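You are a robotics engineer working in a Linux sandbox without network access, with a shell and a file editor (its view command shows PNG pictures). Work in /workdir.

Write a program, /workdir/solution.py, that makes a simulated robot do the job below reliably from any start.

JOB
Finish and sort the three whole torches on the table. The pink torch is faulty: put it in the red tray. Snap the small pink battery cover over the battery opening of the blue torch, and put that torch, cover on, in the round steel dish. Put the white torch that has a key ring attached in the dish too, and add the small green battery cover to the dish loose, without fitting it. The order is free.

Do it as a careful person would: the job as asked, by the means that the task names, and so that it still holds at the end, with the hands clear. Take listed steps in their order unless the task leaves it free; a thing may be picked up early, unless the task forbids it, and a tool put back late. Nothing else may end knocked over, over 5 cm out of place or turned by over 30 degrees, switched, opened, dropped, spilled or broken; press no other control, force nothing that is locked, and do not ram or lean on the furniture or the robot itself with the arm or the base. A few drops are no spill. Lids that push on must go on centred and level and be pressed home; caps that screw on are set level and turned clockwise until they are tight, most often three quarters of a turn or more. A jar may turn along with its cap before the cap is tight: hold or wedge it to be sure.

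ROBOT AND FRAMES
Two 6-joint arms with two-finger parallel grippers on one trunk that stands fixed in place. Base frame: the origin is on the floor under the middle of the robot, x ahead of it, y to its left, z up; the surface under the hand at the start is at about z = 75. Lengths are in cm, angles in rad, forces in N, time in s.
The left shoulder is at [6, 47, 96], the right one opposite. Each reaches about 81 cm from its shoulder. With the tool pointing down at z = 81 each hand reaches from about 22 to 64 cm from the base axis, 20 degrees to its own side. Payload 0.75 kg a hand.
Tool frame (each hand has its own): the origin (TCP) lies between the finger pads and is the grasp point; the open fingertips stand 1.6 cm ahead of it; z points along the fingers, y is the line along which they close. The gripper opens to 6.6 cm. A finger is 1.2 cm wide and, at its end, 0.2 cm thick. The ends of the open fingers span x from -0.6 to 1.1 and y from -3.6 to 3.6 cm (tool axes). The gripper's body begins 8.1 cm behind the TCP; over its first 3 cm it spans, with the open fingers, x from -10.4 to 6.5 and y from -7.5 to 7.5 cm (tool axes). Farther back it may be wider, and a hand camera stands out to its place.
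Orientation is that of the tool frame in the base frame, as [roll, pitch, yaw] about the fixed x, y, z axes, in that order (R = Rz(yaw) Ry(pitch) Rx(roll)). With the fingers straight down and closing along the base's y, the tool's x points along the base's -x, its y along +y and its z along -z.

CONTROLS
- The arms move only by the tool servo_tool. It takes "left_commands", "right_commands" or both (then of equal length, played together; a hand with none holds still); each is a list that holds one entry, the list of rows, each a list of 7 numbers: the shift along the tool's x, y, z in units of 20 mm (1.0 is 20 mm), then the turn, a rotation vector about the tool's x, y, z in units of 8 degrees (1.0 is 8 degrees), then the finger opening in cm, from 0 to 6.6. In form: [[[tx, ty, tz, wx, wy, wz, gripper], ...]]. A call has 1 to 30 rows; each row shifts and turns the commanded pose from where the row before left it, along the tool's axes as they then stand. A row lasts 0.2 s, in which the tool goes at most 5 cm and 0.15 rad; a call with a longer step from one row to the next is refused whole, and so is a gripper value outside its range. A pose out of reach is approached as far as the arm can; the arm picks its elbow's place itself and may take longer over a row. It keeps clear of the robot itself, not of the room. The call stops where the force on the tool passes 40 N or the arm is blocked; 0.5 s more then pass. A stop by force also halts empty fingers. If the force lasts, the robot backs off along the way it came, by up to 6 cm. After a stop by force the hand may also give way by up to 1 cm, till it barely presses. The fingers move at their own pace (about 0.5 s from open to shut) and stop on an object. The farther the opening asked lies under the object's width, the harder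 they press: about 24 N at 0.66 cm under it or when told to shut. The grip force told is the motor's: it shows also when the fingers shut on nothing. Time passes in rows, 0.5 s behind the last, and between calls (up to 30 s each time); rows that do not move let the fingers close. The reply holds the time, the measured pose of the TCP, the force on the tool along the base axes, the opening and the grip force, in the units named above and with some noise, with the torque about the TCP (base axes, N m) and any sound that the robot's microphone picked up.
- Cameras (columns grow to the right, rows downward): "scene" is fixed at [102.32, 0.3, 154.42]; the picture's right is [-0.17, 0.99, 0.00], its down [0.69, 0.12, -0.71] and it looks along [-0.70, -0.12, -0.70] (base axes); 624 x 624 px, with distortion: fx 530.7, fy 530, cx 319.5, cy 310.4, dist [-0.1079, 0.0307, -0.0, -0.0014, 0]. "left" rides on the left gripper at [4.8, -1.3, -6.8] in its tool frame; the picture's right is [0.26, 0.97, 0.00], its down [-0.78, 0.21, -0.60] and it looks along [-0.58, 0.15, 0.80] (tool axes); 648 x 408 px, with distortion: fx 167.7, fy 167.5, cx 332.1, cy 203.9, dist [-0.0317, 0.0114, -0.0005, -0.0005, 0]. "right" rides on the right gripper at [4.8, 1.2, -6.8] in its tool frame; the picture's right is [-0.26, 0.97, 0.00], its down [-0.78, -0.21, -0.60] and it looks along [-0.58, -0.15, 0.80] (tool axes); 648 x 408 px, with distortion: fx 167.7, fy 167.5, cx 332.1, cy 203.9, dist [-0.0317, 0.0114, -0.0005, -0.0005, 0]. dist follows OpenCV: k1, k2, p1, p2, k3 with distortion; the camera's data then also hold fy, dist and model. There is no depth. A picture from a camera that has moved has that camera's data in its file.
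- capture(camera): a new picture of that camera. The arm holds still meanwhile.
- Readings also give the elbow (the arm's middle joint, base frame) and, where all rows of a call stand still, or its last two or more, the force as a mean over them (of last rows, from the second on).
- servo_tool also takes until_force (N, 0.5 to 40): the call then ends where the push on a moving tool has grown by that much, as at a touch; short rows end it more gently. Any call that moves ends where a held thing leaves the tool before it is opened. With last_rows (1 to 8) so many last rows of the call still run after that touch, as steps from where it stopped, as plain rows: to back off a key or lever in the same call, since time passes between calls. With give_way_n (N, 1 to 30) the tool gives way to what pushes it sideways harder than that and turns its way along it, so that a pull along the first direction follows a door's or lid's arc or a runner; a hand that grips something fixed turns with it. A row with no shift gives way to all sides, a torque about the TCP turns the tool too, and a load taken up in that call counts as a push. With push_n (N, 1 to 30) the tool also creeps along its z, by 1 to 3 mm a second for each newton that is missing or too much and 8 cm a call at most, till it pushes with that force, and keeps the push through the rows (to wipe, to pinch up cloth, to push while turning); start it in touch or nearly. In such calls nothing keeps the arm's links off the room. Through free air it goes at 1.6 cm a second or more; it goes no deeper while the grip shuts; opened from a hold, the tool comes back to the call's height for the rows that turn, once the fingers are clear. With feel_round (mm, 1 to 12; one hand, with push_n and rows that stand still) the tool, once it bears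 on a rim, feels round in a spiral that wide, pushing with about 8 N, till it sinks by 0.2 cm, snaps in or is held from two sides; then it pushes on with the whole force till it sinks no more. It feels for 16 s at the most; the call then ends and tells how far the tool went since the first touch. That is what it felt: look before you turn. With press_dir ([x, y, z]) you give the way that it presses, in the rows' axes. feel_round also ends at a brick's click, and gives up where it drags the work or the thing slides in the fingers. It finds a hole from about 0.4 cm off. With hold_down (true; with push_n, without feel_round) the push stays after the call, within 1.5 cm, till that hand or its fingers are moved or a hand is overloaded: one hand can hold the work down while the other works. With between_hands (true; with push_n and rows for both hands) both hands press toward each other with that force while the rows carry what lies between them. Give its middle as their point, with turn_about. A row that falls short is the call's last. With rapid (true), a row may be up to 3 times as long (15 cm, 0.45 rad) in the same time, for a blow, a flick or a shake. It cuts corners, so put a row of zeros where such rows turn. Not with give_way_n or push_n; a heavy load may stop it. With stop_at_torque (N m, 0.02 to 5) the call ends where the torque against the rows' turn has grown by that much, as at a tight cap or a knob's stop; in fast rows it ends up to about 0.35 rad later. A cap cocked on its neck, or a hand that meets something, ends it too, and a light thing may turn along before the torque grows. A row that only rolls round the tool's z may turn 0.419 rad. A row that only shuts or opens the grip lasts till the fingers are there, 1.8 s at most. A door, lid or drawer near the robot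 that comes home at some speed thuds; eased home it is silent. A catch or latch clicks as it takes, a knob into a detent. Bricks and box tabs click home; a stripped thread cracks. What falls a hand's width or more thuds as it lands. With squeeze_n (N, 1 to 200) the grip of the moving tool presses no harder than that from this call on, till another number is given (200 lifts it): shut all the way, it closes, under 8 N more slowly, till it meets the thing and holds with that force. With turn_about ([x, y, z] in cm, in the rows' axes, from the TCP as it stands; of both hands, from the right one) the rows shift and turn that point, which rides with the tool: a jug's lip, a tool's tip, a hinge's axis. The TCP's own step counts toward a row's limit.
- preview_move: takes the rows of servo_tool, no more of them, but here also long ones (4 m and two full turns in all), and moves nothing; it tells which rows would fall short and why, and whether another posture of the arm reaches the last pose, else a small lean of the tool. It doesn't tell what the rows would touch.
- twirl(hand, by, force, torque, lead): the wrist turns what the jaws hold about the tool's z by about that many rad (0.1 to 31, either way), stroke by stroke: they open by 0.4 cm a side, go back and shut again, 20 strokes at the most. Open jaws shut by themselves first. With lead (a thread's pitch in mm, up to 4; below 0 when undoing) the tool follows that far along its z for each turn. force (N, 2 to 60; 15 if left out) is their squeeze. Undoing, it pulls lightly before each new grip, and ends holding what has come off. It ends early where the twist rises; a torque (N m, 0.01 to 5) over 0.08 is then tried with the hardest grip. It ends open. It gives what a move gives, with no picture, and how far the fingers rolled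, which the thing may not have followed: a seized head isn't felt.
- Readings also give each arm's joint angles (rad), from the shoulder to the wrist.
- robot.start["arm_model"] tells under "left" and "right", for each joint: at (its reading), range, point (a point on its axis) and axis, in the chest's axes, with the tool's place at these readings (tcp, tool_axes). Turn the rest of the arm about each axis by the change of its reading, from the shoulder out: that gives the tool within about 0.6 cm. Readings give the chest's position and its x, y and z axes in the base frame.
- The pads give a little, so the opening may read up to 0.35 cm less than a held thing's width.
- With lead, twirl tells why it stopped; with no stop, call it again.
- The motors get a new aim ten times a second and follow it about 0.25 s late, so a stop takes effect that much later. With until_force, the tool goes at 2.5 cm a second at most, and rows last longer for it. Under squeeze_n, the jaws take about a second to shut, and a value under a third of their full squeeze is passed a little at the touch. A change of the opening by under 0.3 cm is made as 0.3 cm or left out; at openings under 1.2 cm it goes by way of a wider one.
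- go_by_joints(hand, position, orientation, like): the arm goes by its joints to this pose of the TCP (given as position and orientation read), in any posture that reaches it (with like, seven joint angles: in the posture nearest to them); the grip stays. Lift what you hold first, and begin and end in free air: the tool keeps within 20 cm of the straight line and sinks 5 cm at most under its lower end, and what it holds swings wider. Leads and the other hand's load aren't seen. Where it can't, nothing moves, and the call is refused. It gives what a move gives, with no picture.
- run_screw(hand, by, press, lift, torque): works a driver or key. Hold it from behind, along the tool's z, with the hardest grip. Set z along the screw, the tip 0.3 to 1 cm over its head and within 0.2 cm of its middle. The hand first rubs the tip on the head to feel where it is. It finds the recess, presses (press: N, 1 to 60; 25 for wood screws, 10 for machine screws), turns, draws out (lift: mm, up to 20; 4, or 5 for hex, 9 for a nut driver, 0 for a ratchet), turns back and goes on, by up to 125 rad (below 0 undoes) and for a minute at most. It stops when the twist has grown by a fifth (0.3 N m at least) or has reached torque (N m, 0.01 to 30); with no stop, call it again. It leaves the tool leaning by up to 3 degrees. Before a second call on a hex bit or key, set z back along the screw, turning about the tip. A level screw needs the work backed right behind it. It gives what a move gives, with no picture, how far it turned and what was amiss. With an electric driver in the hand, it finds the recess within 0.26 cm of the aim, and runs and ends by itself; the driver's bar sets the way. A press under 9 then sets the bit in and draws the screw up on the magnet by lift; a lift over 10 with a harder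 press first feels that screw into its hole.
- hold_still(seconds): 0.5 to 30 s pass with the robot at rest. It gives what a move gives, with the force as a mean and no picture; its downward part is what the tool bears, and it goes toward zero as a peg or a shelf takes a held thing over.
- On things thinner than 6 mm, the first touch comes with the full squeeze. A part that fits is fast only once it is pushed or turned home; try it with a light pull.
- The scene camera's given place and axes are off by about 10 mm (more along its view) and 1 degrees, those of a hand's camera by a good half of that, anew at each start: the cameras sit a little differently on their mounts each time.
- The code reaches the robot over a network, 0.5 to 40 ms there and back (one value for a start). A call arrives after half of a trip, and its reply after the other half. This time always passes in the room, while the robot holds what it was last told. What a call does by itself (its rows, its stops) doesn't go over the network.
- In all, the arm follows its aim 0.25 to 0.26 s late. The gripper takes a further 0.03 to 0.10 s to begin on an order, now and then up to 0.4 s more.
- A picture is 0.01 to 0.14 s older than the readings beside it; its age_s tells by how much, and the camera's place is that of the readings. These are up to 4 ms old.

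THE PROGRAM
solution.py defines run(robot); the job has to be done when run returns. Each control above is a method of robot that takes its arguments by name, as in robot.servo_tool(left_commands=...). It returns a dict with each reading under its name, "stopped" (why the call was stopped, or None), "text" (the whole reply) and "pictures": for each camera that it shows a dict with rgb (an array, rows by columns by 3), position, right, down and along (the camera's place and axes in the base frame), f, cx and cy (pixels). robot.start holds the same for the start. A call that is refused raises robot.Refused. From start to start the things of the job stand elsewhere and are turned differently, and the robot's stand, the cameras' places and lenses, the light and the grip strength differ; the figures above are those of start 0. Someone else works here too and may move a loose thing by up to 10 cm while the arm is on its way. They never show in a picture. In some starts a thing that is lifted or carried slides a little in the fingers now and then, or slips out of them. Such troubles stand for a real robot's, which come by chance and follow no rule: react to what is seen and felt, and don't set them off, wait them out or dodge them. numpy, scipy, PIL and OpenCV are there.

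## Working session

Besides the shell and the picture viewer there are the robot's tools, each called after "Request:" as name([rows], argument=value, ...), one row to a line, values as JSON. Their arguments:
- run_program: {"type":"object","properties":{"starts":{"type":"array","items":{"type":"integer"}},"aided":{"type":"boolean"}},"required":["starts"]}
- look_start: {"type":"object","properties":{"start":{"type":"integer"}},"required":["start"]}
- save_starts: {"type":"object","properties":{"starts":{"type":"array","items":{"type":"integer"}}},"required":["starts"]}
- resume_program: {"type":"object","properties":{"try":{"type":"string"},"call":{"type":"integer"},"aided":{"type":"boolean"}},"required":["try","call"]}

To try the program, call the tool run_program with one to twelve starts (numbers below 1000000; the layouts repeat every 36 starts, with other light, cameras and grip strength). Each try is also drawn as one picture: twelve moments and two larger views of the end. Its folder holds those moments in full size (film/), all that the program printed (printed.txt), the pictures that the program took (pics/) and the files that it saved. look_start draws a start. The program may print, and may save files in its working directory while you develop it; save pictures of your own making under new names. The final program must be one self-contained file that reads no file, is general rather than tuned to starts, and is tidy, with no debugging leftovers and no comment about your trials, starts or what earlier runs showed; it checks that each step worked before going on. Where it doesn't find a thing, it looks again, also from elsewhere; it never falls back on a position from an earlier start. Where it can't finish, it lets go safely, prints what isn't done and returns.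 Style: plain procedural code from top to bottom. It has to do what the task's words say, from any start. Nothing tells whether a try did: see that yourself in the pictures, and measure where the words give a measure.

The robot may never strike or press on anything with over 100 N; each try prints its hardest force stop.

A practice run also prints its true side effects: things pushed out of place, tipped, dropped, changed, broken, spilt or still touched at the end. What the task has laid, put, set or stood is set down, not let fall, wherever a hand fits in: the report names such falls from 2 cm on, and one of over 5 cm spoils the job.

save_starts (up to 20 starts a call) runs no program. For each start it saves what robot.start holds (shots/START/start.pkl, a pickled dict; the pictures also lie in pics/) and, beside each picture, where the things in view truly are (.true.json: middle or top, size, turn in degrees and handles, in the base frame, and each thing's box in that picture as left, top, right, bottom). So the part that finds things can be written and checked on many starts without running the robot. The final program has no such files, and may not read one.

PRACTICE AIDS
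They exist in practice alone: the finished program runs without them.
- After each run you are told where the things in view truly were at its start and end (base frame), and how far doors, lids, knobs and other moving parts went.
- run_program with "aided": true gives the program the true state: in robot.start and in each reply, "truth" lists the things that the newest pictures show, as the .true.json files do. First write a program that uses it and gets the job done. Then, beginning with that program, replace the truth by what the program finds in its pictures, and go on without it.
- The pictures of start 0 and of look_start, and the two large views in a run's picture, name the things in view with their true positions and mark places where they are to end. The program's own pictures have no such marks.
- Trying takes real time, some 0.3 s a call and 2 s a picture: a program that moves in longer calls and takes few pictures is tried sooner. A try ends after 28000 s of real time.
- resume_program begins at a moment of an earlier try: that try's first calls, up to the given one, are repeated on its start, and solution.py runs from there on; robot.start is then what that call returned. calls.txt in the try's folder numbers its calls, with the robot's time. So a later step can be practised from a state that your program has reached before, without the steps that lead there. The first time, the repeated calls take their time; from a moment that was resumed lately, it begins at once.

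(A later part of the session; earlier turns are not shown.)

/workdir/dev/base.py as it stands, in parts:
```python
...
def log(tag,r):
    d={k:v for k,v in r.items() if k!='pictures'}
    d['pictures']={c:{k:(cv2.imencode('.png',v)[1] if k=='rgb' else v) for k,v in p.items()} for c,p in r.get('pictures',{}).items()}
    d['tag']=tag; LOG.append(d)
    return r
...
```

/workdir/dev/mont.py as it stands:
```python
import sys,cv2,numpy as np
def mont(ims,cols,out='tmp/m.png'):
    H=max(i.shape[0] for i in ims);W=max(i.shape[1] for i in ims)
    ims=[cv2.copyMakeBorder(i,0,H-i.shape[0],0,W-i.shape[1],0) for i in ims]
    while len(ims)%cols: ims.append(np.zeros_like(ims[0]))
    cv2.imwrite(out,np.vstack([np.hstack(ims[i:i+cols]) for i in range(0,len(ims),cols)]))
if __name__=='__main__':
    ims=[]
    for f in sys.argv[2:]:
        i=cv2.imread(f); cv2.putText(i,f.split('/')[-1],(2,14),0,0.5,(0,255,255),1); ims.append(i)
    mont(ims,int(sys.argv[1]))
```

View /workdir/tmp/m.png

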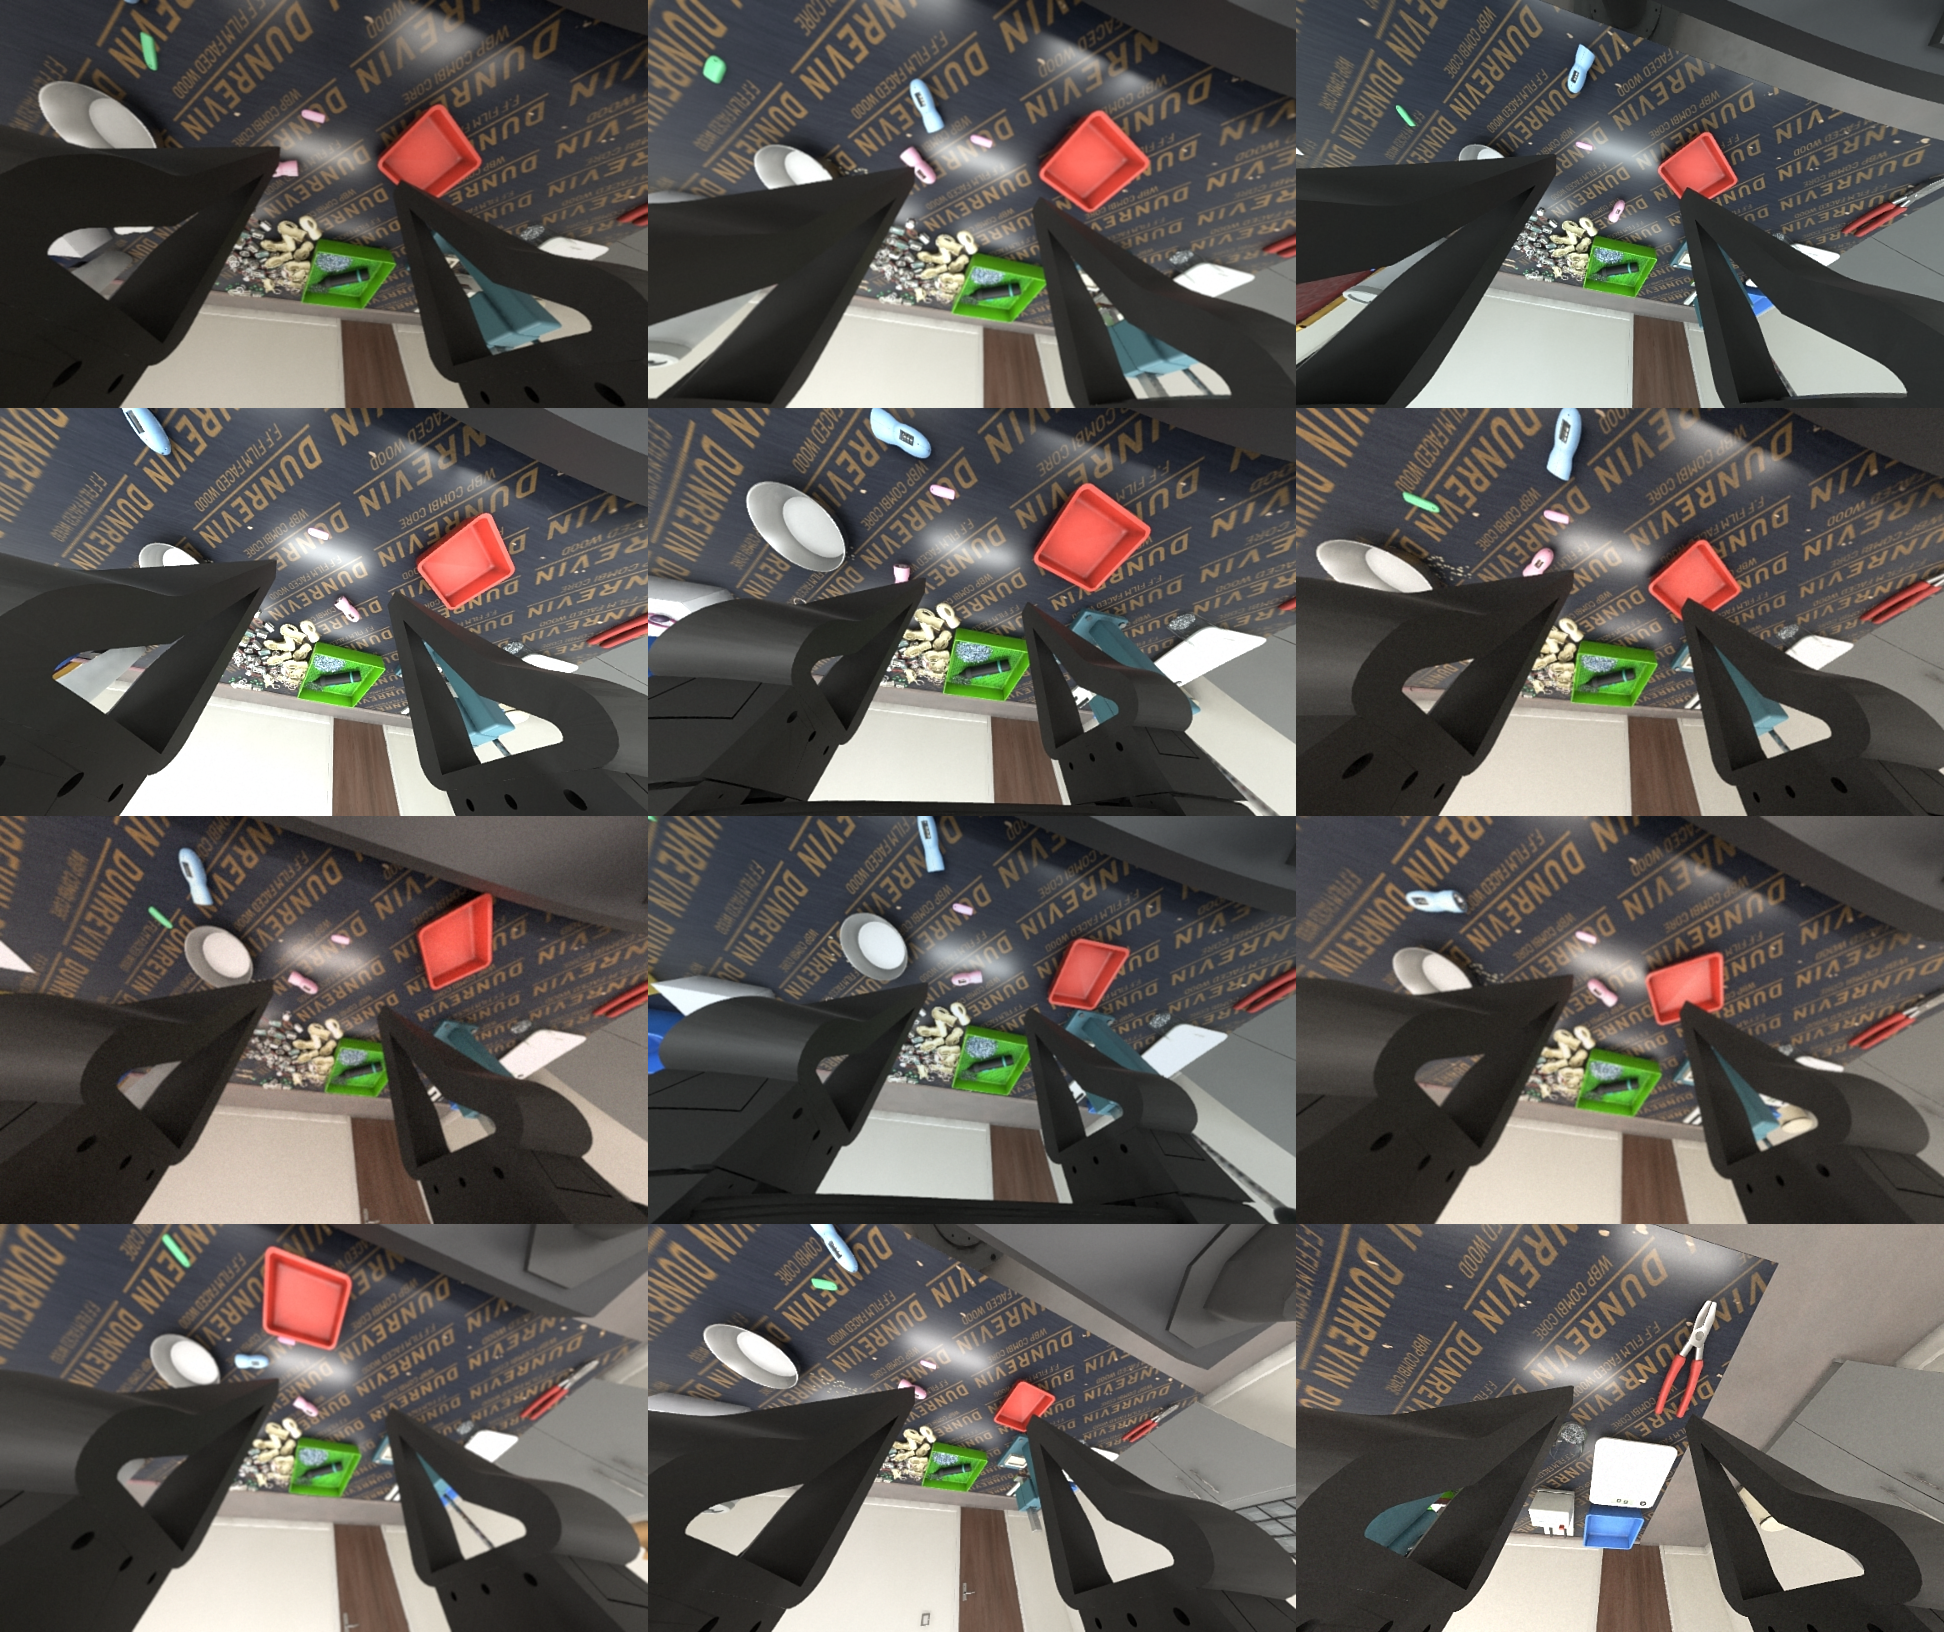

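```bash
cd /workdir; cat > dev/geo.py <<'E'
import numpy as np
import cv2
from scipy.optimize import least_squares
from scipy.spatial.transform import Rotation

TABLE = 75.0            # height of the table top (cm)


# ---------------------------------------------------------------- poses and cameras

def frame(position, rotation=None):
    """A 4 x 4 pose."""
    pose = np.eye(4)
    pose[:3, 3] = position
    if rotation is not None:
        pose[:3, :3] = rotation
    return pose


def turn(vector):
    return Rotation.from_rotvec(vector).as_matrix()


def nudged(pose, step):
    """The pose shifted by step[:3] and turned in place by step[3:], both in the outer axes."""
    return frame(pose[:3, 3] + step[:3], turn(step[3:6]) @ pose[:3, :3])


def gap(start, end):
    """The step that takes one pose to the other (see nudged)."""
    spin = Rotation.from_matrix(end[:3, :3] @ start[:3, :3].T).as_rotvec()
    return np.r_[end[:3, 3] - start[:3, 3], spin]


def carry(pose, points):
    return np.asarray(points, float) @ pose[:3, :3].T + pose[:3, 3]


def inv(pose):
    return frame(-pose[:3, :3].T @ pose[:3, 3], pose[:3, :3].T)


def make_view(picture):
    """A picture with its lens and the pose that the robot gives for its camera."""
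    axes = np.column_stack([picture["right"], picture["down"], picture["along"]])
    pose = frame(picture["position"], Rotation.from_matrix(axes).as_matrix())
    lens = np.array([[picture["f"], 0, picture["cx"]],
                     [0, picture.get("fy", picture["f"]), picture["cy"]], [0, 0, 1]], float)
    return {"rgb": np.ascontiguousarray(picture["rgb"]), "lens": lens, "given": pose, "pose": pose.copy(),
            "dist": np.array(picture.get("dist", np.zeros(5)), float)}


def project(view, points, pose=None):
    """Pixels of points; those behind the camera land far outside the picture."""
    local = carry(inv(view["pose"] if pose is None else pose), points)
    depth = np.maximum(local[..., 2], 1e-3)
    x, y = np.clip(local[..., 0] / depth, -4, 4), np.clip(local[..., 1] / depth, -4, 4)
    k1, k2, p1, p2, k3 = view["dist"]
    r2 = x * x + y * y
    radial = 1 + r2 * (k1 + r2 * (k2 + r2 * k3))
    u = x * radial + 2 * p1 * x * y + p2 * (r2 + 2 * x * x)
    v = y * radial + p1 * (r2 + 2 * y * y) + 2 * p2 * x * y
    lens = view["lens"]
    return np.stack([lens[0, 0] * u + lens[0, 2], lens[1, 1] * v + lens[1, 2]], -1)


def rays(view, pixels):
    """Viewing directions of pixels in the camera's axes, at depth 1."""
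    pixels = np.asarray(pixels, float).reshape(-1, 1, 2)
    flat = cv2.undistortPointsIter(pixels, view["lens"], view["dist"], None, None,
                                   (cv2.TERM_CRITERIA_COUNT, 30, 0))[:, 0]
    return np.c_[flat, np.ones(len(flat))]


def on_level(pose, directions, z):
    """Where the rays of a camera meet the level z."""
    outward = directions @ pose[:3, :3].T
    reach = (z - pose[2, 3]) / np.minimum(outward[:, 2], -1e-3)
    return pose[:3, 3] + outward * reach[:, None]


def sample(image, pixels):
    pixels = pixels.astype(np.float32)
    return cv2.remap(image, pixels[..., 0], pixels[..., 1], cv2.INTER_LINEAR, borderMode=cv2.BORDER_REPLICATE)


def inside(view, pixels, margin=2):
    height, width = view["rgb"].shape[:2]
    return ((pixels[..., 0] > margin) & (pixels[..., 0] < width - 1 - margin)
            & (pixels[..., 1] > margin) & (pixels[..., 1] < height - 1 - margin))


def level_grid(corner, shape, cell, z):
    """Points of a grid on the level z: rows go along x, columns along y."""
    x, y = np.meshgrid(corner[0] + cell * np.arange(shape[0]), corner[1] + cell * np.arange(shape[1]), indexing="ij")
    return np.stack([x, y, np.full_like(x, z)], -1)
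E
cat > dev/reg.py <<'E'


# ---------------------------------------------------------------- locating cameras by the table's print

def print_of(view):
    """The warm print of the table against its cool ground; glare and grey things cancel out."""
    if "print" not in view:
        rgb = view["rgb"].astype(np.float32)
        view["print"] = cv2.GaussianBlur(np.clip(rgb[..., 0] - rgb[..., 2], -30, 110), (0, 0), 0.6)
    return view["print"]


def top_view(view, grid):
    """The print seen from straight above, and the size (cm) of a pixel there: infinite where unseen."""
    pixels = project(view, grid)
    cell = grid[1, 0, 0] - grid[0, 0, 0]
    du, dv = np.gradient(pixels[..., 0], cell), np.gradient(pixels[..., 1], cell)
    area = np.abs(du[0] * dv[1] - du[1] * dv[0])
    spread = np.sqrt(du[0] ** 2 + du[1] ** 2 + dv[0] ** 2 + dv[1] ** 2)
    coarse = spread / np.maximum(area, 1e-6)
    seen = inside(view, pixels)
    if "hidden" in view:
        seen &= sample(view["hidden"], pixels) == 0
    image = sample(print_of(view), pixels)
    image = image - cv2.GaussianBlur(image, (0, 0), 1.5 / cell)
    return image, np.where(seen, coarse, np.inf)


def match_views(view, other, search):
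    """Pixel pairs that show the same bit of table in both views, looked for within `search` cm."""
    height = min(view["pose"][2, 3], other["pose"][2, 3]) - TABLE
    cell = float(np.clip(height / 130, 0.08, 0.2))
    lower = view if view["pose"][2, 3] < other["pose"][2, 3] else other
    middle = lower["pose"][:2, 3] + 0.4 * height * lower["pose"][:2, 2]
    count = int(2 * min(2.0 * height, 45) / cell)
    grid = level_grid(middle - count * cell / 2, (count, count), cell, TABLE)
    image, coarse = top_view(view, grid)
    other_image, other_coarse = top_view(other, grid)
    half, reach = 16, int(search / cell) + 2
    window = np.ones((2 * half + 1, 2 * half + 1), np.uint8)
    usable = cv2.erode((np.maximum(coarse, other_coarse) < 0.6).astype(np.uint8), window)
    here, there = [], []
    for i in range(half + reach, count - half - reach, 18):
        for j in range(half + reach, count - half - reach, 18):
            patch = image[i - half:i + half + 1, j - half:j + half + 1]
            if not usable[i, j] or patch.std() < 5:
                continue
            wide = half + reach
            score = cv2.matchTemplate(other_image[i - wide:i + wide + 1, j - wide:j + wide + 1], patch,
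                                      cv2.TM_CCOEFF_NORMED)
            a, b = np.unravel_index(score.argmax(), score.shape)
            if score[a, b] < 0.65 or not (0 < a < 2 * reach and 0 < b < 2 * reach):
                continue
            peak = score[a - 1:a + 2, b - 1:b + 2].astype(float)
            mixed = (peak[0, 0] + peak[2, 2] - peak[0, 2] - peak[2, 0]) / 4
            bend = -np.array([[peak[0, 1] + peak[2, 1] - 2 * peak[1, 1], mixed],
                              [mixed, peak[1, 0] + peak[1, 2] - 2 * peak[1, 1]]])
            weak, strong = np.linalg.eigvalsh(bend)
            if weak < 0.1 * strong or weak <= 0:
                continue
            fine = np.linalg.solve(bend, [(peak[2, 1] - peak[0, 1]) / 2, (peak[1, 2] - peak[1, 0]) / 2])
            here.append(grid[i, j])
            there.append(grid[i, j] + cell * np.array([a - reach + fine[0], b - reach + fine[1], 0]))
    if not here:
        return np.zeros((0, 2)), np.zeros((0, 2))
    return project(view, np.array(here)), project(other, np.array(there))


def transfer_errors(view, pose, other_pose, pixels, other_rays):
    """How far (px) table points seen by another camera land from their matches in the view."""
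    return project(view, on_level(other_pose, other_rays, TABLE), pose) - pixels


def robust(errors, scale):
    """Errors rescaled so that their squares add up to a Cauchy loss."""
    size2 = (errors ** 2).sum(-1, keepdims=True) / scale ** 2 + 1e-9
    return (errors / scale * np.sqrt(np.log1p(size2) / size2)).ravel()


def locate(view, others, search):
    """Refines the view's pose against views already located; returns how many matches agree with it."""
    agreeing = 0
    for reach, scale in ((search, 3.0), (min(search, 1.0), 1.0), (0.3, 0.5)):
        pixels, points = [], []
        for other in others:
            here, there = match_views(view, other, reach)
            if len(here):
                pixels.append(here)
                points.append(on_level(other["pose"], rays(other, there), TABLE))
        if sum(map(len, pixels)) < 10:
            return 0
        pixels, points = np.vstack(pixels), np.vstack(points)
        start, first = view["pose"], np.zeros(6)
        if reach > 1.0:
            found, spin, shift, _ = cv2.solvePnPRansac(points, pixels, view["lens"], view["dist"],
                                                       iterationsCount=1000, reprojectionError=3.0,
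                                                       flags=cv2.SOLVEPNP_SQPNP)
            if found:
                first = gap(start, inv(frame(shift.ravel(), turn(spin.ravel()))))
            if np.linalg.norm(first[:3]) > 6 or np.linalg.norm(first[3:]) > 0.25:
                first = np.zeros(6)

        def misfit(step):
            errors = project(view, points, nudged(start, step)) - pixels
            return np.r_[robust(errors, scale), step[:3] / 2, step[3:] / 0.1]

        view["pose"] = nudged(start, least_squares(misfit, first, x_scale=[1, 1, 1, .05, .05, .05], method="lm").x)
        agreeing = int((np.linalg.norm(project(view, points) - pixels, axis=1) < 1.0).sum())
    return agreeing
E
cat > dev/util.py <<'E'
import pickle, json, sys, time, glob, os
import numpy as np, cv2
np.set_printoptions(suppress=True,linewidth=220,precision=3)
sys.path.insert(0,'/workdir/dev')
from mont import mont
def load_log(d):
    L=pickle.load(open(d+'/log.pkl','rb'))
    for r in L:
        for c,p in r['pictures'].items(): p['rgb']=cv2.imdecode(p['rgb'],cv2.IMREAD_COLOR)
    return L
def load_start(i): return pickle.load(open(f'/workdir/shots/{i}/start.pkl','rb'))
def truth(i):
    T={}
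    for c in ['scene','left','right']:
        for t in json.load(open(f'/workdir/shots/{i}/pics/000_{c}.true.json'))['things']:
            n=t['name']
            if n=='torch': n='white' if t['tilt']>50 else 'pink'
            if n=='covered torch': n='blue'
            if n=='battery cover': n='pc' if t['centre'][1]>-3 and t['yaw']==90 else 'gc'
            n={'steel parts dish':'dish','red reject tray':'tray'}.get(n,n)
            T.setdefault(n,t)
    return T
def use(*names):
    g=sys._getframe(1).f_globals
    for n in names: exec(compile(open(f'/workdir/dev/{n}.py').read(),n+'.py','exec'),g)
def deg(s): return np.r_[s[:3],np.degrees(s[3:6])].round(2)
E
cat > tmp/a.py <<'E'
import sys; sys.path.insert(0,'dev')
from util import *
use('geo','reg')
for i in range(12):
    s=load_start(i); sc=make_view(s['pictures']['scene'])
    for h in ['left','right']:
        v=make_view(s['pictures'][h]); t=time.time()
        n=locate(v,[sc],6.0)
        print(i,h,n,deg(gap(v['given'],v['pose'])),round(time.time()-t,1))
L=load_log('runs/003_start0')
sc=make_view(L[0]['pictures']['scene'])
for r in L:
    if 'left' in r['pictures']:
        v=make_view(r['pictures']['left']); t=time.time()
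        n=locate(v,[sc],5.0)
        print(n,v['given'][:3,3],deg(gap(v['given'],v['pose'])),round(time.time()-t,1))
print(set(truth(i)['pc']['foot_top_z'][0] for i in range(36)))
E
python3 tmp/a.py
```

```text
0 left 123 [-0.26  0.53  1.06  0.06  0.38 -0.37] 0.4
0 right 95 [ 0.68  0.3  -0.34 -5.45  0.9  -0.07] 0.3
1 left 80 [ 2.41  0.54  1.29 -0.56  2.93 -0.14] 0.3
1 right 143 [ 1.76 -0.88  0.84  1.16  1.01 -1.3 ] 0.3
2 left 103 [-2.58  0.02 -0.01 -2.17  3.97  3.48] 0.3
2 right 162 [-2.87 -0.48  0.39  5.31  2.4  -0.97] 0.3
3 left 118 [-1.77  2.51  0.33 -3.21  2.35  1.6 ] 0.3
3 right 151 [-2.38  1.93  0.13 -3.04 -6.17  4.02] 0.3
4 left 116 [-2.03  0.7   0.21 -1.71  0.11  2.92] 0.3
4 right 134 [-2.56  0.95  0.26  2.55  0.16  0.49] 0.3
5 left 76 [ 0.2   0.56  0.91 -0.74  0.16 -0.01] 0.3
5 right 127 [ 1.99  0.4  -0.9   3.42  1.71 -1.17] 0.3
6 left 70 [-0.67  0.82  0.34  1.97  0.88  0.84] 0.3
6 right 135 [ 0.02  0.6  -0.28  0.88  0.9   0.99] 0.3
7 left 120 [-1.73  1.14  0.74  0.49 -0.38 -2.09] 0.3
7 right 85 [-0.71  0.51  0.09  0.69 -0.35  4.09] 0.3
8 left 102 [ 1.24 -0.14  0.68 -1.23  1.54 -1.04] 0.3
8 right 163 [ 1.45 -0.17 -0.19  1.26  1.12  1.3 ] 0.3
9 left 94 [ 1.83  1.53  0.41 -0.69  2.94  3.57] 0.3
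9 right 149 [ 2.49  0.99 -2.24  3.24  2.58  2.85] 0.3
10 left 89 [-1.29 -1.99  0.4   2.96 -0.54 -0.25] 0.3
10 right 114 [ 0.18 -1.84  1.36 -2.09  1.88 -3.04] 0.3
11 left 62 [-3.25 -5.87 -0.15  4.45 -3.46  5.04] 0.3
11 right 76 [ 1.84  1.15  1.64 -2.89 -1.92 -0.22] 0.3
123 [ 28.55  11.07 110.98] [-0.26  0.53  1.06  0.06  0.38 -0.37] 0.3
93 [30.3   8.79 97.18] [-0.27  0.42  1.18  0.11  0.3  -0.31] 0.4
114 [36.54  5.06 90.75] [ 0.48 -0.49  0.98  0.12  0.34 -0.56] 0.4
87 [36.23  5.05 86.6 ] [ 0.56 -0.51  0.98  0.23  0.46 -0.13] 0.5
117 [36.24  5.2  86.1 ] [ 0.52 -0.49  0.78  0.18  0.4  -0.13] 0.5
149 [20.41  7.69 93.07] [-0.17  0.78  0.94  0.16  0.17  0.24] 0.4
136 [20.11  7.76 90.17] [-0.16  0.84  1.07  0.14  0.19 -0.18] 0.4
123 [21.77  6.84 86.63] [-0.28  0.84  1.08  0.11  0.18 -0.21] 0.5
{75.0}
```

```bash
cd /workdir; cat > dev/base.py <<'E'
import pickle, time, os
LOG=[]
def log(tag,r,**extra):
    d={k:v for k,v in r.items() if k!='pictures'}
    d['pictures']={c:{k:(cv2.imencode('.png',v)[1] if k=='rgb' else v) for k,v in p.items()} for c,p in r.get('pictures',{}).items()}
    d['tag']=tag; d.update(extra); LOG.append(d)
    return r
def dump():
    pickle.dump(LOG,open('log.pkl','wb'))
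np.set_printoptions(suppress=True,linewidth=220,precision=3)
def deg(s): return np.r_[s[:3],np.degrees(s[3:6])].round(2)
def read_pose(r,h):
    return frame(r[h+'_position'], Rotation.from_euler('xyz',r[h+'_orientation']).as_matrix())
def down(p,yaw,pitch=0,roll=0):
    return frame(p,turn([0,0,yaw])@np.diag([-1.,1,-1])@turn([0,pitch,0])@turn([roll,0,0]))
def mkarm(robot,h):
    r=robot.start
    return dict(robot=robot,side=h,aim=read_pose(r,h),read=read_pose(r,h),grip=6.6,r=r)
def play(a,poses,grip=None,tag='',**k):
    if grip is not None: a['grip']=grip
    for i in range(0,len(poses),30):
        rows=[]
        for p in poses[i:i+30]:
            d=inv(a['aim'])@p
            rows.append([float(x) for x in np.r_[d[:3,3]/2,Rotation.from_matrix(d[:3,:3]).as_rotvec()/np.radians(8),a['grip']]])
            a['aim']=p
        r=a['robot'].servo_tool(**{a['side']+'_commands':[rows]},**k)
        a['r']=r; a['read']=read_pose(r,a['side'])
        log('mv'+tag,r,aim=a['aim'].copy(),side=a['side'])
        if r['stopped']: print('STOPPED',r['stopped']); break
    return r
def line(s,e,step=3.0,spin=0.12):
    g=gap(s,e); n=int(max(1,np.ceil(np.linalg.norm(g[:3])/step),np.ceil(np.linalg.norm(g[3:])/spin)))
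    return [nudged(s,g*(i+1)/n) for i in range(n)]
def go(a,p,grip=None,still=2,**k):
    return play(a,line(a['aim'],p)+[p]*still,grip,**k)
def cap(a,tag='',cam=None):
    return log('cap'+tag,a['robot'].capture(camera=cam or a['side']),read=a['read'].copy(),aim=a['aim'].copy(),side=a['side'],opening=a['r'][a['side']+'_opening'],joints=a['r'][a['side']+'_joint angles'])
def show(a,t=''):
    r=a['r'];h=a['side']
    print(t,'err',deg(gap(a['aim'],a['read'])),'F',r[h+'_force'],'o',r[h+'_opening'],r[h+'_grasp_force'])
E
cat > dev/e2.py <<'E'
def run(robot):
    log('start',robot.start)
    L=mkarm(robot,'left'); R=mkarm(robot,'right')
    T=robot.start['truth']
    blue=[t for t in T if t['name']=='covered torch'][0]
    pc=[t for t in T if t['name']=='battery cover' and t['yaw']==90 and t['centre'][1]>-3][0]
    go(L,down([35,20,100],0)); go(R,down([35,-20,100],0))
    for a,y in((L,20),(R,-20)):
        go(a,down([50,y,103],0,1.55)); show(a)
        for g in (6.6,5,3.5,2,0):
            go(a,a['aim'],g,still=5); cap(a,'finger')
        go(a,down([35,y,100],0),6.6)
    go(L,down([42,3,100],-1.2,1.3),2.5); go(R,down([42,-3,97],1.5,1.2),6.6)
    cap(R,'other');cap(L,'other')
    go(R,down([35,-25,100],0)); go(L,down([35,10,95],0),6.6)
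    c=np.array(pc['centre'])
    for yaw,pitch,off in ((1.57,0,(0,3,3.5)),(0.8,0,(2,2,3.5)),(0,0,(3,0,3.5)),(-0.8,0,(2,-2,3.5)),(-1.57,0,(0,-3,3.5)),(-1.57,.5,(0,-5,3.5)),(0,.5,(5,0,3.5))):
        go(L,down(c+off,yaw,pitch),still=5); cap(L,'cover'); show(L)
    go(L,down(c+(0,0,12),0))
    c=np.array(blue['centre'])
    for yaw in np.arange(-1.6,1.7,0.5):
        for d,z in ((0,5),(5,5)):
            go(L,down(c+(d*np.cos(yaw),d*np.sin(yaw),z),yaw),still=5); cap(L,'torch'); show(L)
    go(L,down([38,5,86],0))
    dump()
E
cat dev/geo.py dev/base.py dev/e2.py > solution.py
```

```text
(no output)
```

Request:
run_program(starts=[12], aided=true)

```text
start 12: the program ran to its end; ended at 97 s after 76 calls; force stops 0; side effects: none; picture: runs/004_start12/film.png
truly, at the start (base frame, cm): torch middle [53.6, 12.0, 76.5], turned 139.0 degrees; red reject tray middle [29.0, 20.5, 76.7], turned 102.0 degrees; covered torch middle [41.9, -3.9, 76.5], turned 96.0 degrees; steel parts dish middle [47.5, -19.2, 76.7], turned -158.0 degrees; battery cover middle [26.5, -19.2, 75.2], turned 7.0 degrees; torch middle [69.9, -27.9, 76.2], turned -69.0 degrees; pliers middle [34.9, 78.8, 75.8], turned 180.0 degrees; screw jar middle [51.0, 61.0, 78.0], turned 90.0 degrees; press lever middle [58.9, 46.2, 100.2], turned to -0.0 degrees (shut 0.0, open 100.0); kitchen scale middle [61.0, 74.0, 75.9], turned 90.0 degrees; battery cover middle [40.0, 5.0, 75.2], turned 90.0 degrees; light module middle [63.1, -7.0, 75.5], turned -96.0 degrees; press ram middle [64.0, 42.0, 91.0], slid to -0.0 (shut 0.0, open 5.2); light module middle [67.0, -10.9, 75.5], turned -80.0 degrees; light module middle [63.4, -1.1, 75.7], turned -131.0 degrees; kitchen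 scale tare button middle [69.6, 79.5, 76.9], slid to -0.0 (shut 0.0, open 0.2)
truly, at the end (base frame, cm): torch middle [53.6, 12.0, 76.5], turned 139.0 degrees; red reject tray middle [29.0, 20.5, 76.7], turned 102.0 degrees; covered torch middle [41.9, -3.9, 76.5], turned 96.0 degrees; steel parts dish middle [47.5, -19.2, 76.7], turned -158.0 degrees; battery cover middle [26.5, -19.2, 75.2], turned 7.0 degrees; torch middle [69.9, -27.9, 76.2], turned -69.0 degrees; battery cover middle [40.0, 5.0, 75.2], turned 90.0 degrees; mating upper half middle [62.0, 8.8, 75.7], turned 41.0 degrees; light module middle [63.1, -7.0, 75.5], turned -96.0 degrees; lower shell middle [63.5, 4.9, 75.7], turned 71.0 degrees; light module middle [67.0, -10.9, 75.5], turned -80.0 degrees; light module middle [63.4, -1.1, 75.7], turned -131.0 degrees; mating upper half middle [68.0, 4.3, 75.7], turned -166.0 degrees; light module middle [67.3, -5.5, 75.7], turned 59.0 degrees; mating upper half middle [69.9, 8.5, 75.5], turned 161.0 degrees; light module middle [66.6, -2.7, 75.7], turned -106.0 degrees
truly, parts that move: press lever turns from 0 (shut) to 100 (open) degrees: -0 at the start, -0 to -0 on the way, -0 at the end; press ram slides from 0 (shut) to 52 (open) mm: -0 at the start, -0 to -0 on the way, -0 at the end; kitchen scale tare button slides from 0 (shut) to 2 (open) mm: -0 at the start, -0 to -0 on the way, -0 at the end
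 err [ -8.99  -0.02  -2.24   0.9  -52.71  -0.84] F [-24.9, 12.3, -8.1] o 6.6 0.0
 err [ -8.96   0.1   -1.52   0.33 -53.11  -0.05] F [-22.2, -12.5, -7.1] o 6.6 0.2
 err [  0.16   3.6    2.47  39.28 -64.76 -69.22] F [-4.5, 6.2, 5.1] o 6.6 0.0
 err [ -2.03   2.76   2.11  39.32 -64.41 -68.67] F [-3.5, 10.9, 7.8] o 6.6 0.0
 err [ -3.74   3.15   0.69  39.14 -64.58 -68.66] F [-2.2, 10.3, 9.0] o 6.6 0.1
 err [ -3.77   3.5    1.03  35.87 -68.85 -66.35] F [-4.0, -5.2, 20.4] o 6.6 0.0
STOPPED stopped in row 6 (left hand): the arm was blocked (hand on something outside); the commanded pose is now the measured one
 err [ -1.94   4.51   0.86  14.75 -73.5  -39.89] F [-1.5, 2.5, 2.6] o 6.6 0.1
 err [ -1.97   6.55   1.09  -7.72 -62.2  -55.23] F [-2.4, 11.2, 8.5] o 6.6 0.1
 err [ -3.21   1.87   4.61  -6.49 -59.78 -56.36] F [-0.6, -0.9, -6.6] o 6.6 0.1
 err [ -7.99   9.39   0.6  -12.89 -60.61 -45.64] F [-2.6, 13.1, 11.7] o 6.6 0.1
 err [ -7.83  14.37   0.61 -12.94 -60.72 -45.64] F [-2.1, 11.4, 10.9] o 6.6 0.0
 err [ -4.8   12.64   0.07 -11.27 -60.01 -47.97] F [4.9, -9.2, -11.9] o 6.6 0.1
 err [ -9.36  13.21   1.42 -11.62 -60.31 -47.4 ] F [-2.6, 7.2, -1.6] o 6.6 0.0
 err [ -4.79  12.66   0.03 -11.39 -59.4  -48.29] F [4.8, -10.8, -10.4] o 6.6 0.1
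 err [ -9.84  12.14   2.74 -11.11 -59.26 -47.88] F [-1.0, 2.9, -10.3] o 6.6 0.1
 err [ -4.51  12.29   1.89 -12.79 -61.06 -47.38] F [1.1, -2.9, 6.4] o 6.6 0.1
 err [ -9.16  10.67   3.72 -11.33 -59.08 -47.73] F [-0.3, 2.2, -10.4] o 6.6 0.0
 err [ -4.66  12.17   1.81 -12.57 -61.05 -47.46] F [0.6, -1.5, 5.5] o 6.6 0.1
 err [ -7.21   9.92   4.03 -11.44 -58.81 -48.01] F [-1.7, 1.6, -9.8] o 6.6 0.1
 err [ -2.92  11.68   4.26  -1.39 -63.28 -64.68] F [5.5, -5.2, 0.3] o 6.6 0.0
 err [ -3.68   7.94   6.78  -1.09 -61.4  -65.18] F [-1.6, -0.6, -10.7] o 6.6 0.0
 err [ -1.03  11.43   6.99  10.41 -64.13 -82.84] F [7.9, -6.6, -0.7] o 6.6 0.2
 err [  0.72   7.1    9.5   10.24 -62.5  -82.63] F [-1.4, -0.6, -7.4] o 6.6 0.0
```

```bash
cd /workdir; cat > tmp/a.py <<'E'
import sys; sys.path.insert(0,'dev')
from util import *
L=load_log('runs/004_start12')
seen=set()
for i,r in enumerate(L):
    ex=[l for l in r['text'].split('\n') if not l.startswith(('left_','right_','chest','clock','left joints','right joints','taken'))]
    if ex or i<6: print(i,r['tag'],r.get('side'),r['stopped'],ex,[k for k in r if not k.startswith(('left_','right_','chest'))] if i<6 else '')
E
python3 tmp/a.py | cut -c1-600
```

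```text
0 start None None [] ['stopped', 'text', 'clock', 'truth', 'arm_model', 'pictures', 'tag']
1 mv left None [] ['stopped', 'text', 'clock', "left joints allow a turn about the tool's z of", 'truth', 'pictures', 'tag', 'aim', 'side']
2 mv right None [] ['stopped', 'text', 'clock', "right joints allow a turn about the tool's z of", 'truth', 'pictures', 'tag', 'aim', 'side']
3 mv left None ['left hand out of reach, approached as far as the arm can: row 6 (row 6: joint 5 at its end (1 is at the shoulder); short by 0.9 cm and 0.087 rad)'] ['stopped', 'text', 'clock', 'left hand out of reach, approached as far as the arm can', "left joints allow a turn about the tool's z of", 'truth', 'pictures', 'tag', 'aim', 'side']
4 mv left None [] ['stopped', 'text', 'clock', "left joints allow a turn about the tool's z of", 'truth', 'pictures', 'tag', 'aim', 'side']
5 capfinger left None [] ['stopped', 'text', 'taken', 'truth', 'pictures', 'tag', 'read', 'aim', 'side', 'opening', 'joints']
15 mv right None ['right hand out of reach, approached as far as the arm can: row 6 (row 6: joint 5 at its end (1 is at the shoulder); short by 0.9 cm and 0.087 rad)'] 
27 mv left None ['left hand out of reach, approached as far as the arm can: row 12 (row 12: joint 5 at its end (1 is at the shoulder); short by 1.3 cm and 0.105 rad)'] 
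28 mv right None ['right hand out of reach, approached as far as the arm can: row 5 (row 5: the arm would meet the other arm; short by 1.2 cm and 0.122 rad)'] 
31 mv right None ['right hand out of reach, approached as far as the arm can: row 7 (row 7: joint 6 at its end (1 is at the shoulder); short by 1.1 cm and 0.087 rad)'] 
32 mv left None ['left hand out of reach, approached as far as the arm can: row 15 (row 15: joint 6 at its end (1 is at the shoulder); short by 0.3 cm and 0.052 rad)'] 
33 mv left None ['left hand out of reach, approached as far as the arm can: row 1 (row 1: joint 6 at its end (1 is at the shoulder); short by 0.9 cm and 0.087 rad)'] 
41 mv left stopped in row 6 (left hand): the arm was blocked (hand on something outside); the commanded pose is now the measured one ["left hand out of reach, approached as far as the arm can: row 5 (row 5: the arm would meet the robot's body; short by 0.2 cm and 0.087 rad)", 'stops so far: 1', 'stopped in row 6 (left hand): the arm was blocked (hand on something outside); the commanded pose is now the measured one'] 
43 mv left None ["left hand out of reach, approached as far as the arm can: row 1 (row 1: the arm would meet the robot's body; short by 0.3 cm and 0.07 rad)", 'stops so far: 1'] 
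45 mv left None ['stops so far: 1'] 
47 mv left None ['stops so far: 1'] 
48 mv left None ["left hand out of reach, approached as far as the arm can: row 14 (row 14: the arm would meet the robot's body; short by 0.7 cm and 0.122 rad)", 'stops so far: 1'] 
50 mv left None ["left hand out of reach, approached as far as the arm can: row 1 (row 1: the arm would meet the robot's body; short by 2.5 cm and 0.0 rad)", 'stops so far: 1'] 
52 mv left None ['stops so far: 1'] 
54 mv left None ['stops so far: 1'] 
56 mv left None ['stops so far: 1'] 
58 mv left None ['stops so far: 1'] 
60 mv left None ['stops so far: 1'] 
62 mv left None ['stops so far: 1'] 
64 mv left None ['stops so far: 1'] 
66 mv left None ['stops so far: 1'] 
68 mv left None ['left hand out of reach, approached as far as the arm can: row 2 (row 2: joint 6 at its end (1 is at the shoulder); short by 0.4 cm and 0.035 rad)', 'stops so far: 1'] 
70 mv left None ['stops so far: 1'] 
72 mv left None ['left hand out of reach, approached as far as the arm can: row 2 (row 2: joint 6 at its end (1 is at the shoulder); short by 0.6 cm and 0.052 rad)', 'stops so far: 1'] 
74 mv left None ['stops so far: 1'] 
76 mv left None ['stops so far: 1'] 
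```

```bash
cd /workdir; python3 - <<'E'
s=open('dev/base.py').read()
s=s.replace("""        if r['stopped']: print('STOPPED',r['stopped']); break
""","""        if r['stopped'] or 'out of reach' in r['text']:
            print('STOPPED',[l for l in r['text'].split('\\n') if 'out of reach' in l],r['stopped']); a['aim']=a['read'].copy(); break
""")
open('dev/base.py','w').write(s)
E
cat > dev/e2.py <<'E'
def run(robot):
    log('start',robot.start)
    L=mkarm(robot,'left'); R=mkarm(robot,'right')
    T=robot.start['truth']
    blue=[t for t in T if t['name']=='covered torch'][0]
    pc=[t for t in T if t['name']=='battery cover' and t['yaw']==90 and t['centre'][1]>-3][0]
    go(L,down([35,20,100],0)); go(R,down([35,-20,100],0))
    for a,y in((L,20),(R,-20)):
        go(a,down([50,y,103],-np.sign(y)*0.55,-1.1)); show(a)
        for g in (6.6,5,3.5,2,0):
            go(a,a['aim'],g,still=5); cap(a,'finger')
        go(a,down([35,y,100],0),6.6)
    go(R,down([35,-35,100],0)); go(L,down([35,10,95],0),6.6)
    c=np.array(pc['centre'])
    go(L,down(c+(0,0,10),1.57))
    for yaw,pitch,off in ((1.57,0,(0,3,3.5)),(0.8,0,(2,2,3.5)),(0,0,(3,0,3.5)),(-0.8,0,(2,-2,3.5)),(-1.57,0,(0,-3,3.5)),(-1.57,-.4,(0,-4,3.5)),(0,-.4,(4,0,3.5))):
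        go(L,down(c+off+(0,0,4),yaw,pitch),still=0);go(L,down(c+off,yaw,pitch),still=5); cap(L,'cover'); show(L)
        go(L,down(c+off+(0,0,4),yaw,pitch),still=0)
    go(L,down(c+(0,0,12),-1.0))
    c=np.array(blue['centre'])
    for yaw in np.arange(-2.6,1.7,0.5):
        for d,z in ((0,5),(5,5)):
            go(L,down(c+(d*np.cos(yaw),d*np.sin(yaw),z),yaw),still=5); cap(L,'torch'); show(L)
    go(L,down([38,5,90],0))
    dump()
E
cat dev/geo.py dev/base.py dev/e2.py > solution.py
```

```text
(no output)
```

Request:
run_program(starts=[12], aided=true)

```text
start 12: the program ran to its end; ended at 110 s after 95 calls; force stops 2, the hardest at 40 N; side effects: none; picture: runs/005_start12/film.png
truly, at the start (base frame, cm): torch middle [53.6, 12.0, 76.5], turned 139.0 degrees; red reject tray middle [29.0, 20.5, 76.7], turned 102.0 degrees; covered torch middle [41.9, -3.9, 76.5], turned 96.0 degrees; steel parts dish middle [47.5, -19.2, 76.7], turned -158.0 degrees; battery cover middle [26.5, -19.2, 75.2], turned 7.0 degrees; torch middle [69.9, -27.9, 76.2], turned -69.0 degrees; pliers middle [34.9, 78.8, 75.8], turned 180.0 degrees; screw jar middle [51.0, 61.0, 78.0], turned 90.0 degrees; press lever middle [58.9, 46.2, 100.2], turned to -0.0 degrees (shut 0.0, open 100.0); kitchen scale middle [61.0, 74.0, 75.9], turned 90.0 degrees; battery cover middle [40.0, 5.0, 75.2], turned 90.0 degrees; light module middle [63.1, -7.0, 75.5], turned -96.0 degrees; press ram middle [64.0, 42.0, 91.0], slid to -0.0 (shut 0.0, open 5.2); light module middle [67.0, -10.9, 75.5], turned -80.0 degrees; light module middle [63.4, -1.1, 75.7], turned -131.0 degrees; kitchen scale tare button middle [69.6, 79.5, 76.9], slid to -0.0 (shut 0.0,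 open 0.2)
truly, at the end (base frame, cm): torch middle [53.6, 12.0, 76.5], turned 139.0 degrees; red reject tray middle [29.0, 20.5, 76.7], turned 102.0 degrees; covered torch middle [41.9, -3.9, 76.5], turned 96.0 degrees; steel parts dish middle [47.5, -19.2, 76.7], turned -158.0 degrees; battery cover middle [26.5, -19.2, 75.2], turned 7.0 degrees; torch middle [69.9, -27.9, 76.2], turned -69.0 degrees; battery cover middle [40.0, 5.0, 75.2], turned 90.0 degrees; mating upper half middle [62.0, 8.8, 75.7], turned 41.0 degrees; lower shell middle [63.5, 4.9, 75.7], turned 71.0 degrees; light module middle [63.4, -1.1, 75.7], turned -131.0 degrees; light module middle [63.1, -7.0, 75.5], turned -96.0 degrees; light module middle [66.6, -2.7, 75.7], turned -106.0 degrees; mating upper half middle [68.0, 4.3, 75.7], turned -166.0 degrees; light module middle [67.3, -5.5, 75.7], turned 59.0 degrees; mating upper half middle [69.1, 1.3, 75.9], turned 112.0 degrees; mating upper half middle [69.9, 8.5, 75.5], turned 161.0 degrees
truly, parts that move: press lever turns from 0 (shut) to 100 (open) degrees: -0 at the start, -0 to -0 on the way, -0 at the end; press ram slides from 0 (shut) to 52 (open) mm: -0 at the start, -0 to -0 on the way, -0 at the end; kitchen scale tare button slides from 0 (shut) to 2 (open) mm: -0 at the start, -0 to -0 on the way, -0 at the end; screwdriver direction slider slides from 0 (shut) to 7 (open) mm: 0 at the start, 0 to 0 on the way, 0 at the end; torch button slides from 0 (shut) to 1 (open) mm: -0 at the start, -0 to -0 on the way, -0 at the end; tuck box lid turns from 0 (shut) to 150 (open) degrees: -0 at the start, -0 to -0 on the way, -0 at the end; module switch slides from 0 (shut) to 0 (open) mm: -0 at the start, -0 to -0 on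 the way, -0 at the end
ommanded pose is now the measured one
 err [0. 0. 0. 0. 0. 0.] F [7.9, -11.8, 0.6] o 6.6 0.0
STOPPED ['left hand out of reach, approached as far as the arm can: row 1 (row 1: joint 2 at its end (1 is at the shoulder); short by 0.6 cm and 0.087 rad)'] None
 err [0. 0. 0. 0. 0. 0.] F [-3.5, 5.3, 7.2] o 6.6 0.0
STOPPED ['left hand out of reach, approached as far as the arm can: row 2 (row 2: joint 2 at its end (1 is at the shoulder); short by 0.2 cm and 0.07 rad)'] None
 err [0. 0. 0. 0. 0. 0.] F [-6.5, 9.4, 8.7] o 6.6 0.0
STOPPED ['left hand out of reach, approached as far as the arm can: row 1 (row 1: joint 2 at its end (1 is at the shoulder); short by 0.5 cm and 0.07 rad)'] None
 err [0. 0. 0. 0. 0. 0.] F [-0.2, 1.0, 6.9] o 6.6 0.1
STOPPED ['left hand out of reach, approached as far as the arm can: row 3 (row 3: joint 2 at its end (1 is at the shoulder); short by 0.3 cm and 0.122 rad)'] None
 err [0. 0. 0. 0. 0. 0.] F [-12.7, 17.7, 8.7] o 6.6 0.1
STOPPED ['left hand out of reach, approached as far as the arm can: row 1 (row 1: joint 2 at its end (1 is at the shoulder); short by 0.4 cm and 0.052 rad)'] None
 err [0. 0. 0. 0. 0. 0.] F [-1.9, 3.5, 10.7] o 6.6 0.0
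STOPPED ['left hand out of reach, approached as far as the arm can: row 4 (row 4: joint 2 at its end (1 is at the shoulder); short by 0.3 cm and 0.052 rad)'] None
 err [0. 0. 0. 0. 0. 0.] F [-4.6, 6.3, 11.1] o 6.6 0.1
STOPPED ['left hand out of reach, approached as far as the arm can: row 2 (row 2: joint 2 at its end (1 is at the shoulder); short by 0.4 cm and 0.052 rad)'] None
 err [0. 0. 0. 0. 0. 0.] F [-19.7, 27.2, 12.3] o 6.6 0.0
STOPPED ['left hand out of reach, approached as far as the arm can: row 3 (row 3: joint 2 at its end (1 is at the shoulder); short by 0.4 cm and 0.122 rad)'] None
 err [0. 0. 0. 0. 0. 0.] F [-5.9, 7.8, 11.6] o 6.6 0.1
STOPPED ['left hand out of reach, approached as far as the arm can: row 7 (row 7: joint 2 at its end (1 is at the shoulder); short by 0.4 cm and 0.122 rad)'] stopped in row 8 (left hand): the force on the tool passed its limit at 40 N (the readings are from after the stop); the commanded pose is now the measured one
 err [0. 0. 0. 0. 0. 0.] F [9.3, -13.3, -2.5] o 6.6 0.0
STOPPED ['left hand out of reach, approached as far as the arm can: row 4 (row 4: joint 2 at its end (1 is at the shoulder); short by 0.3 cm and 0.122 rad)'] None
 err [0. 0. 0. 0. 0. 0.] F [-1.2, 3.0, 9.9] o 6.6 0.0
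 err [-0.96  0.6  -3.77  2.87  2.44 -0.25] F [7.7, -10.0, -5.7] o 6.6 0.0
```

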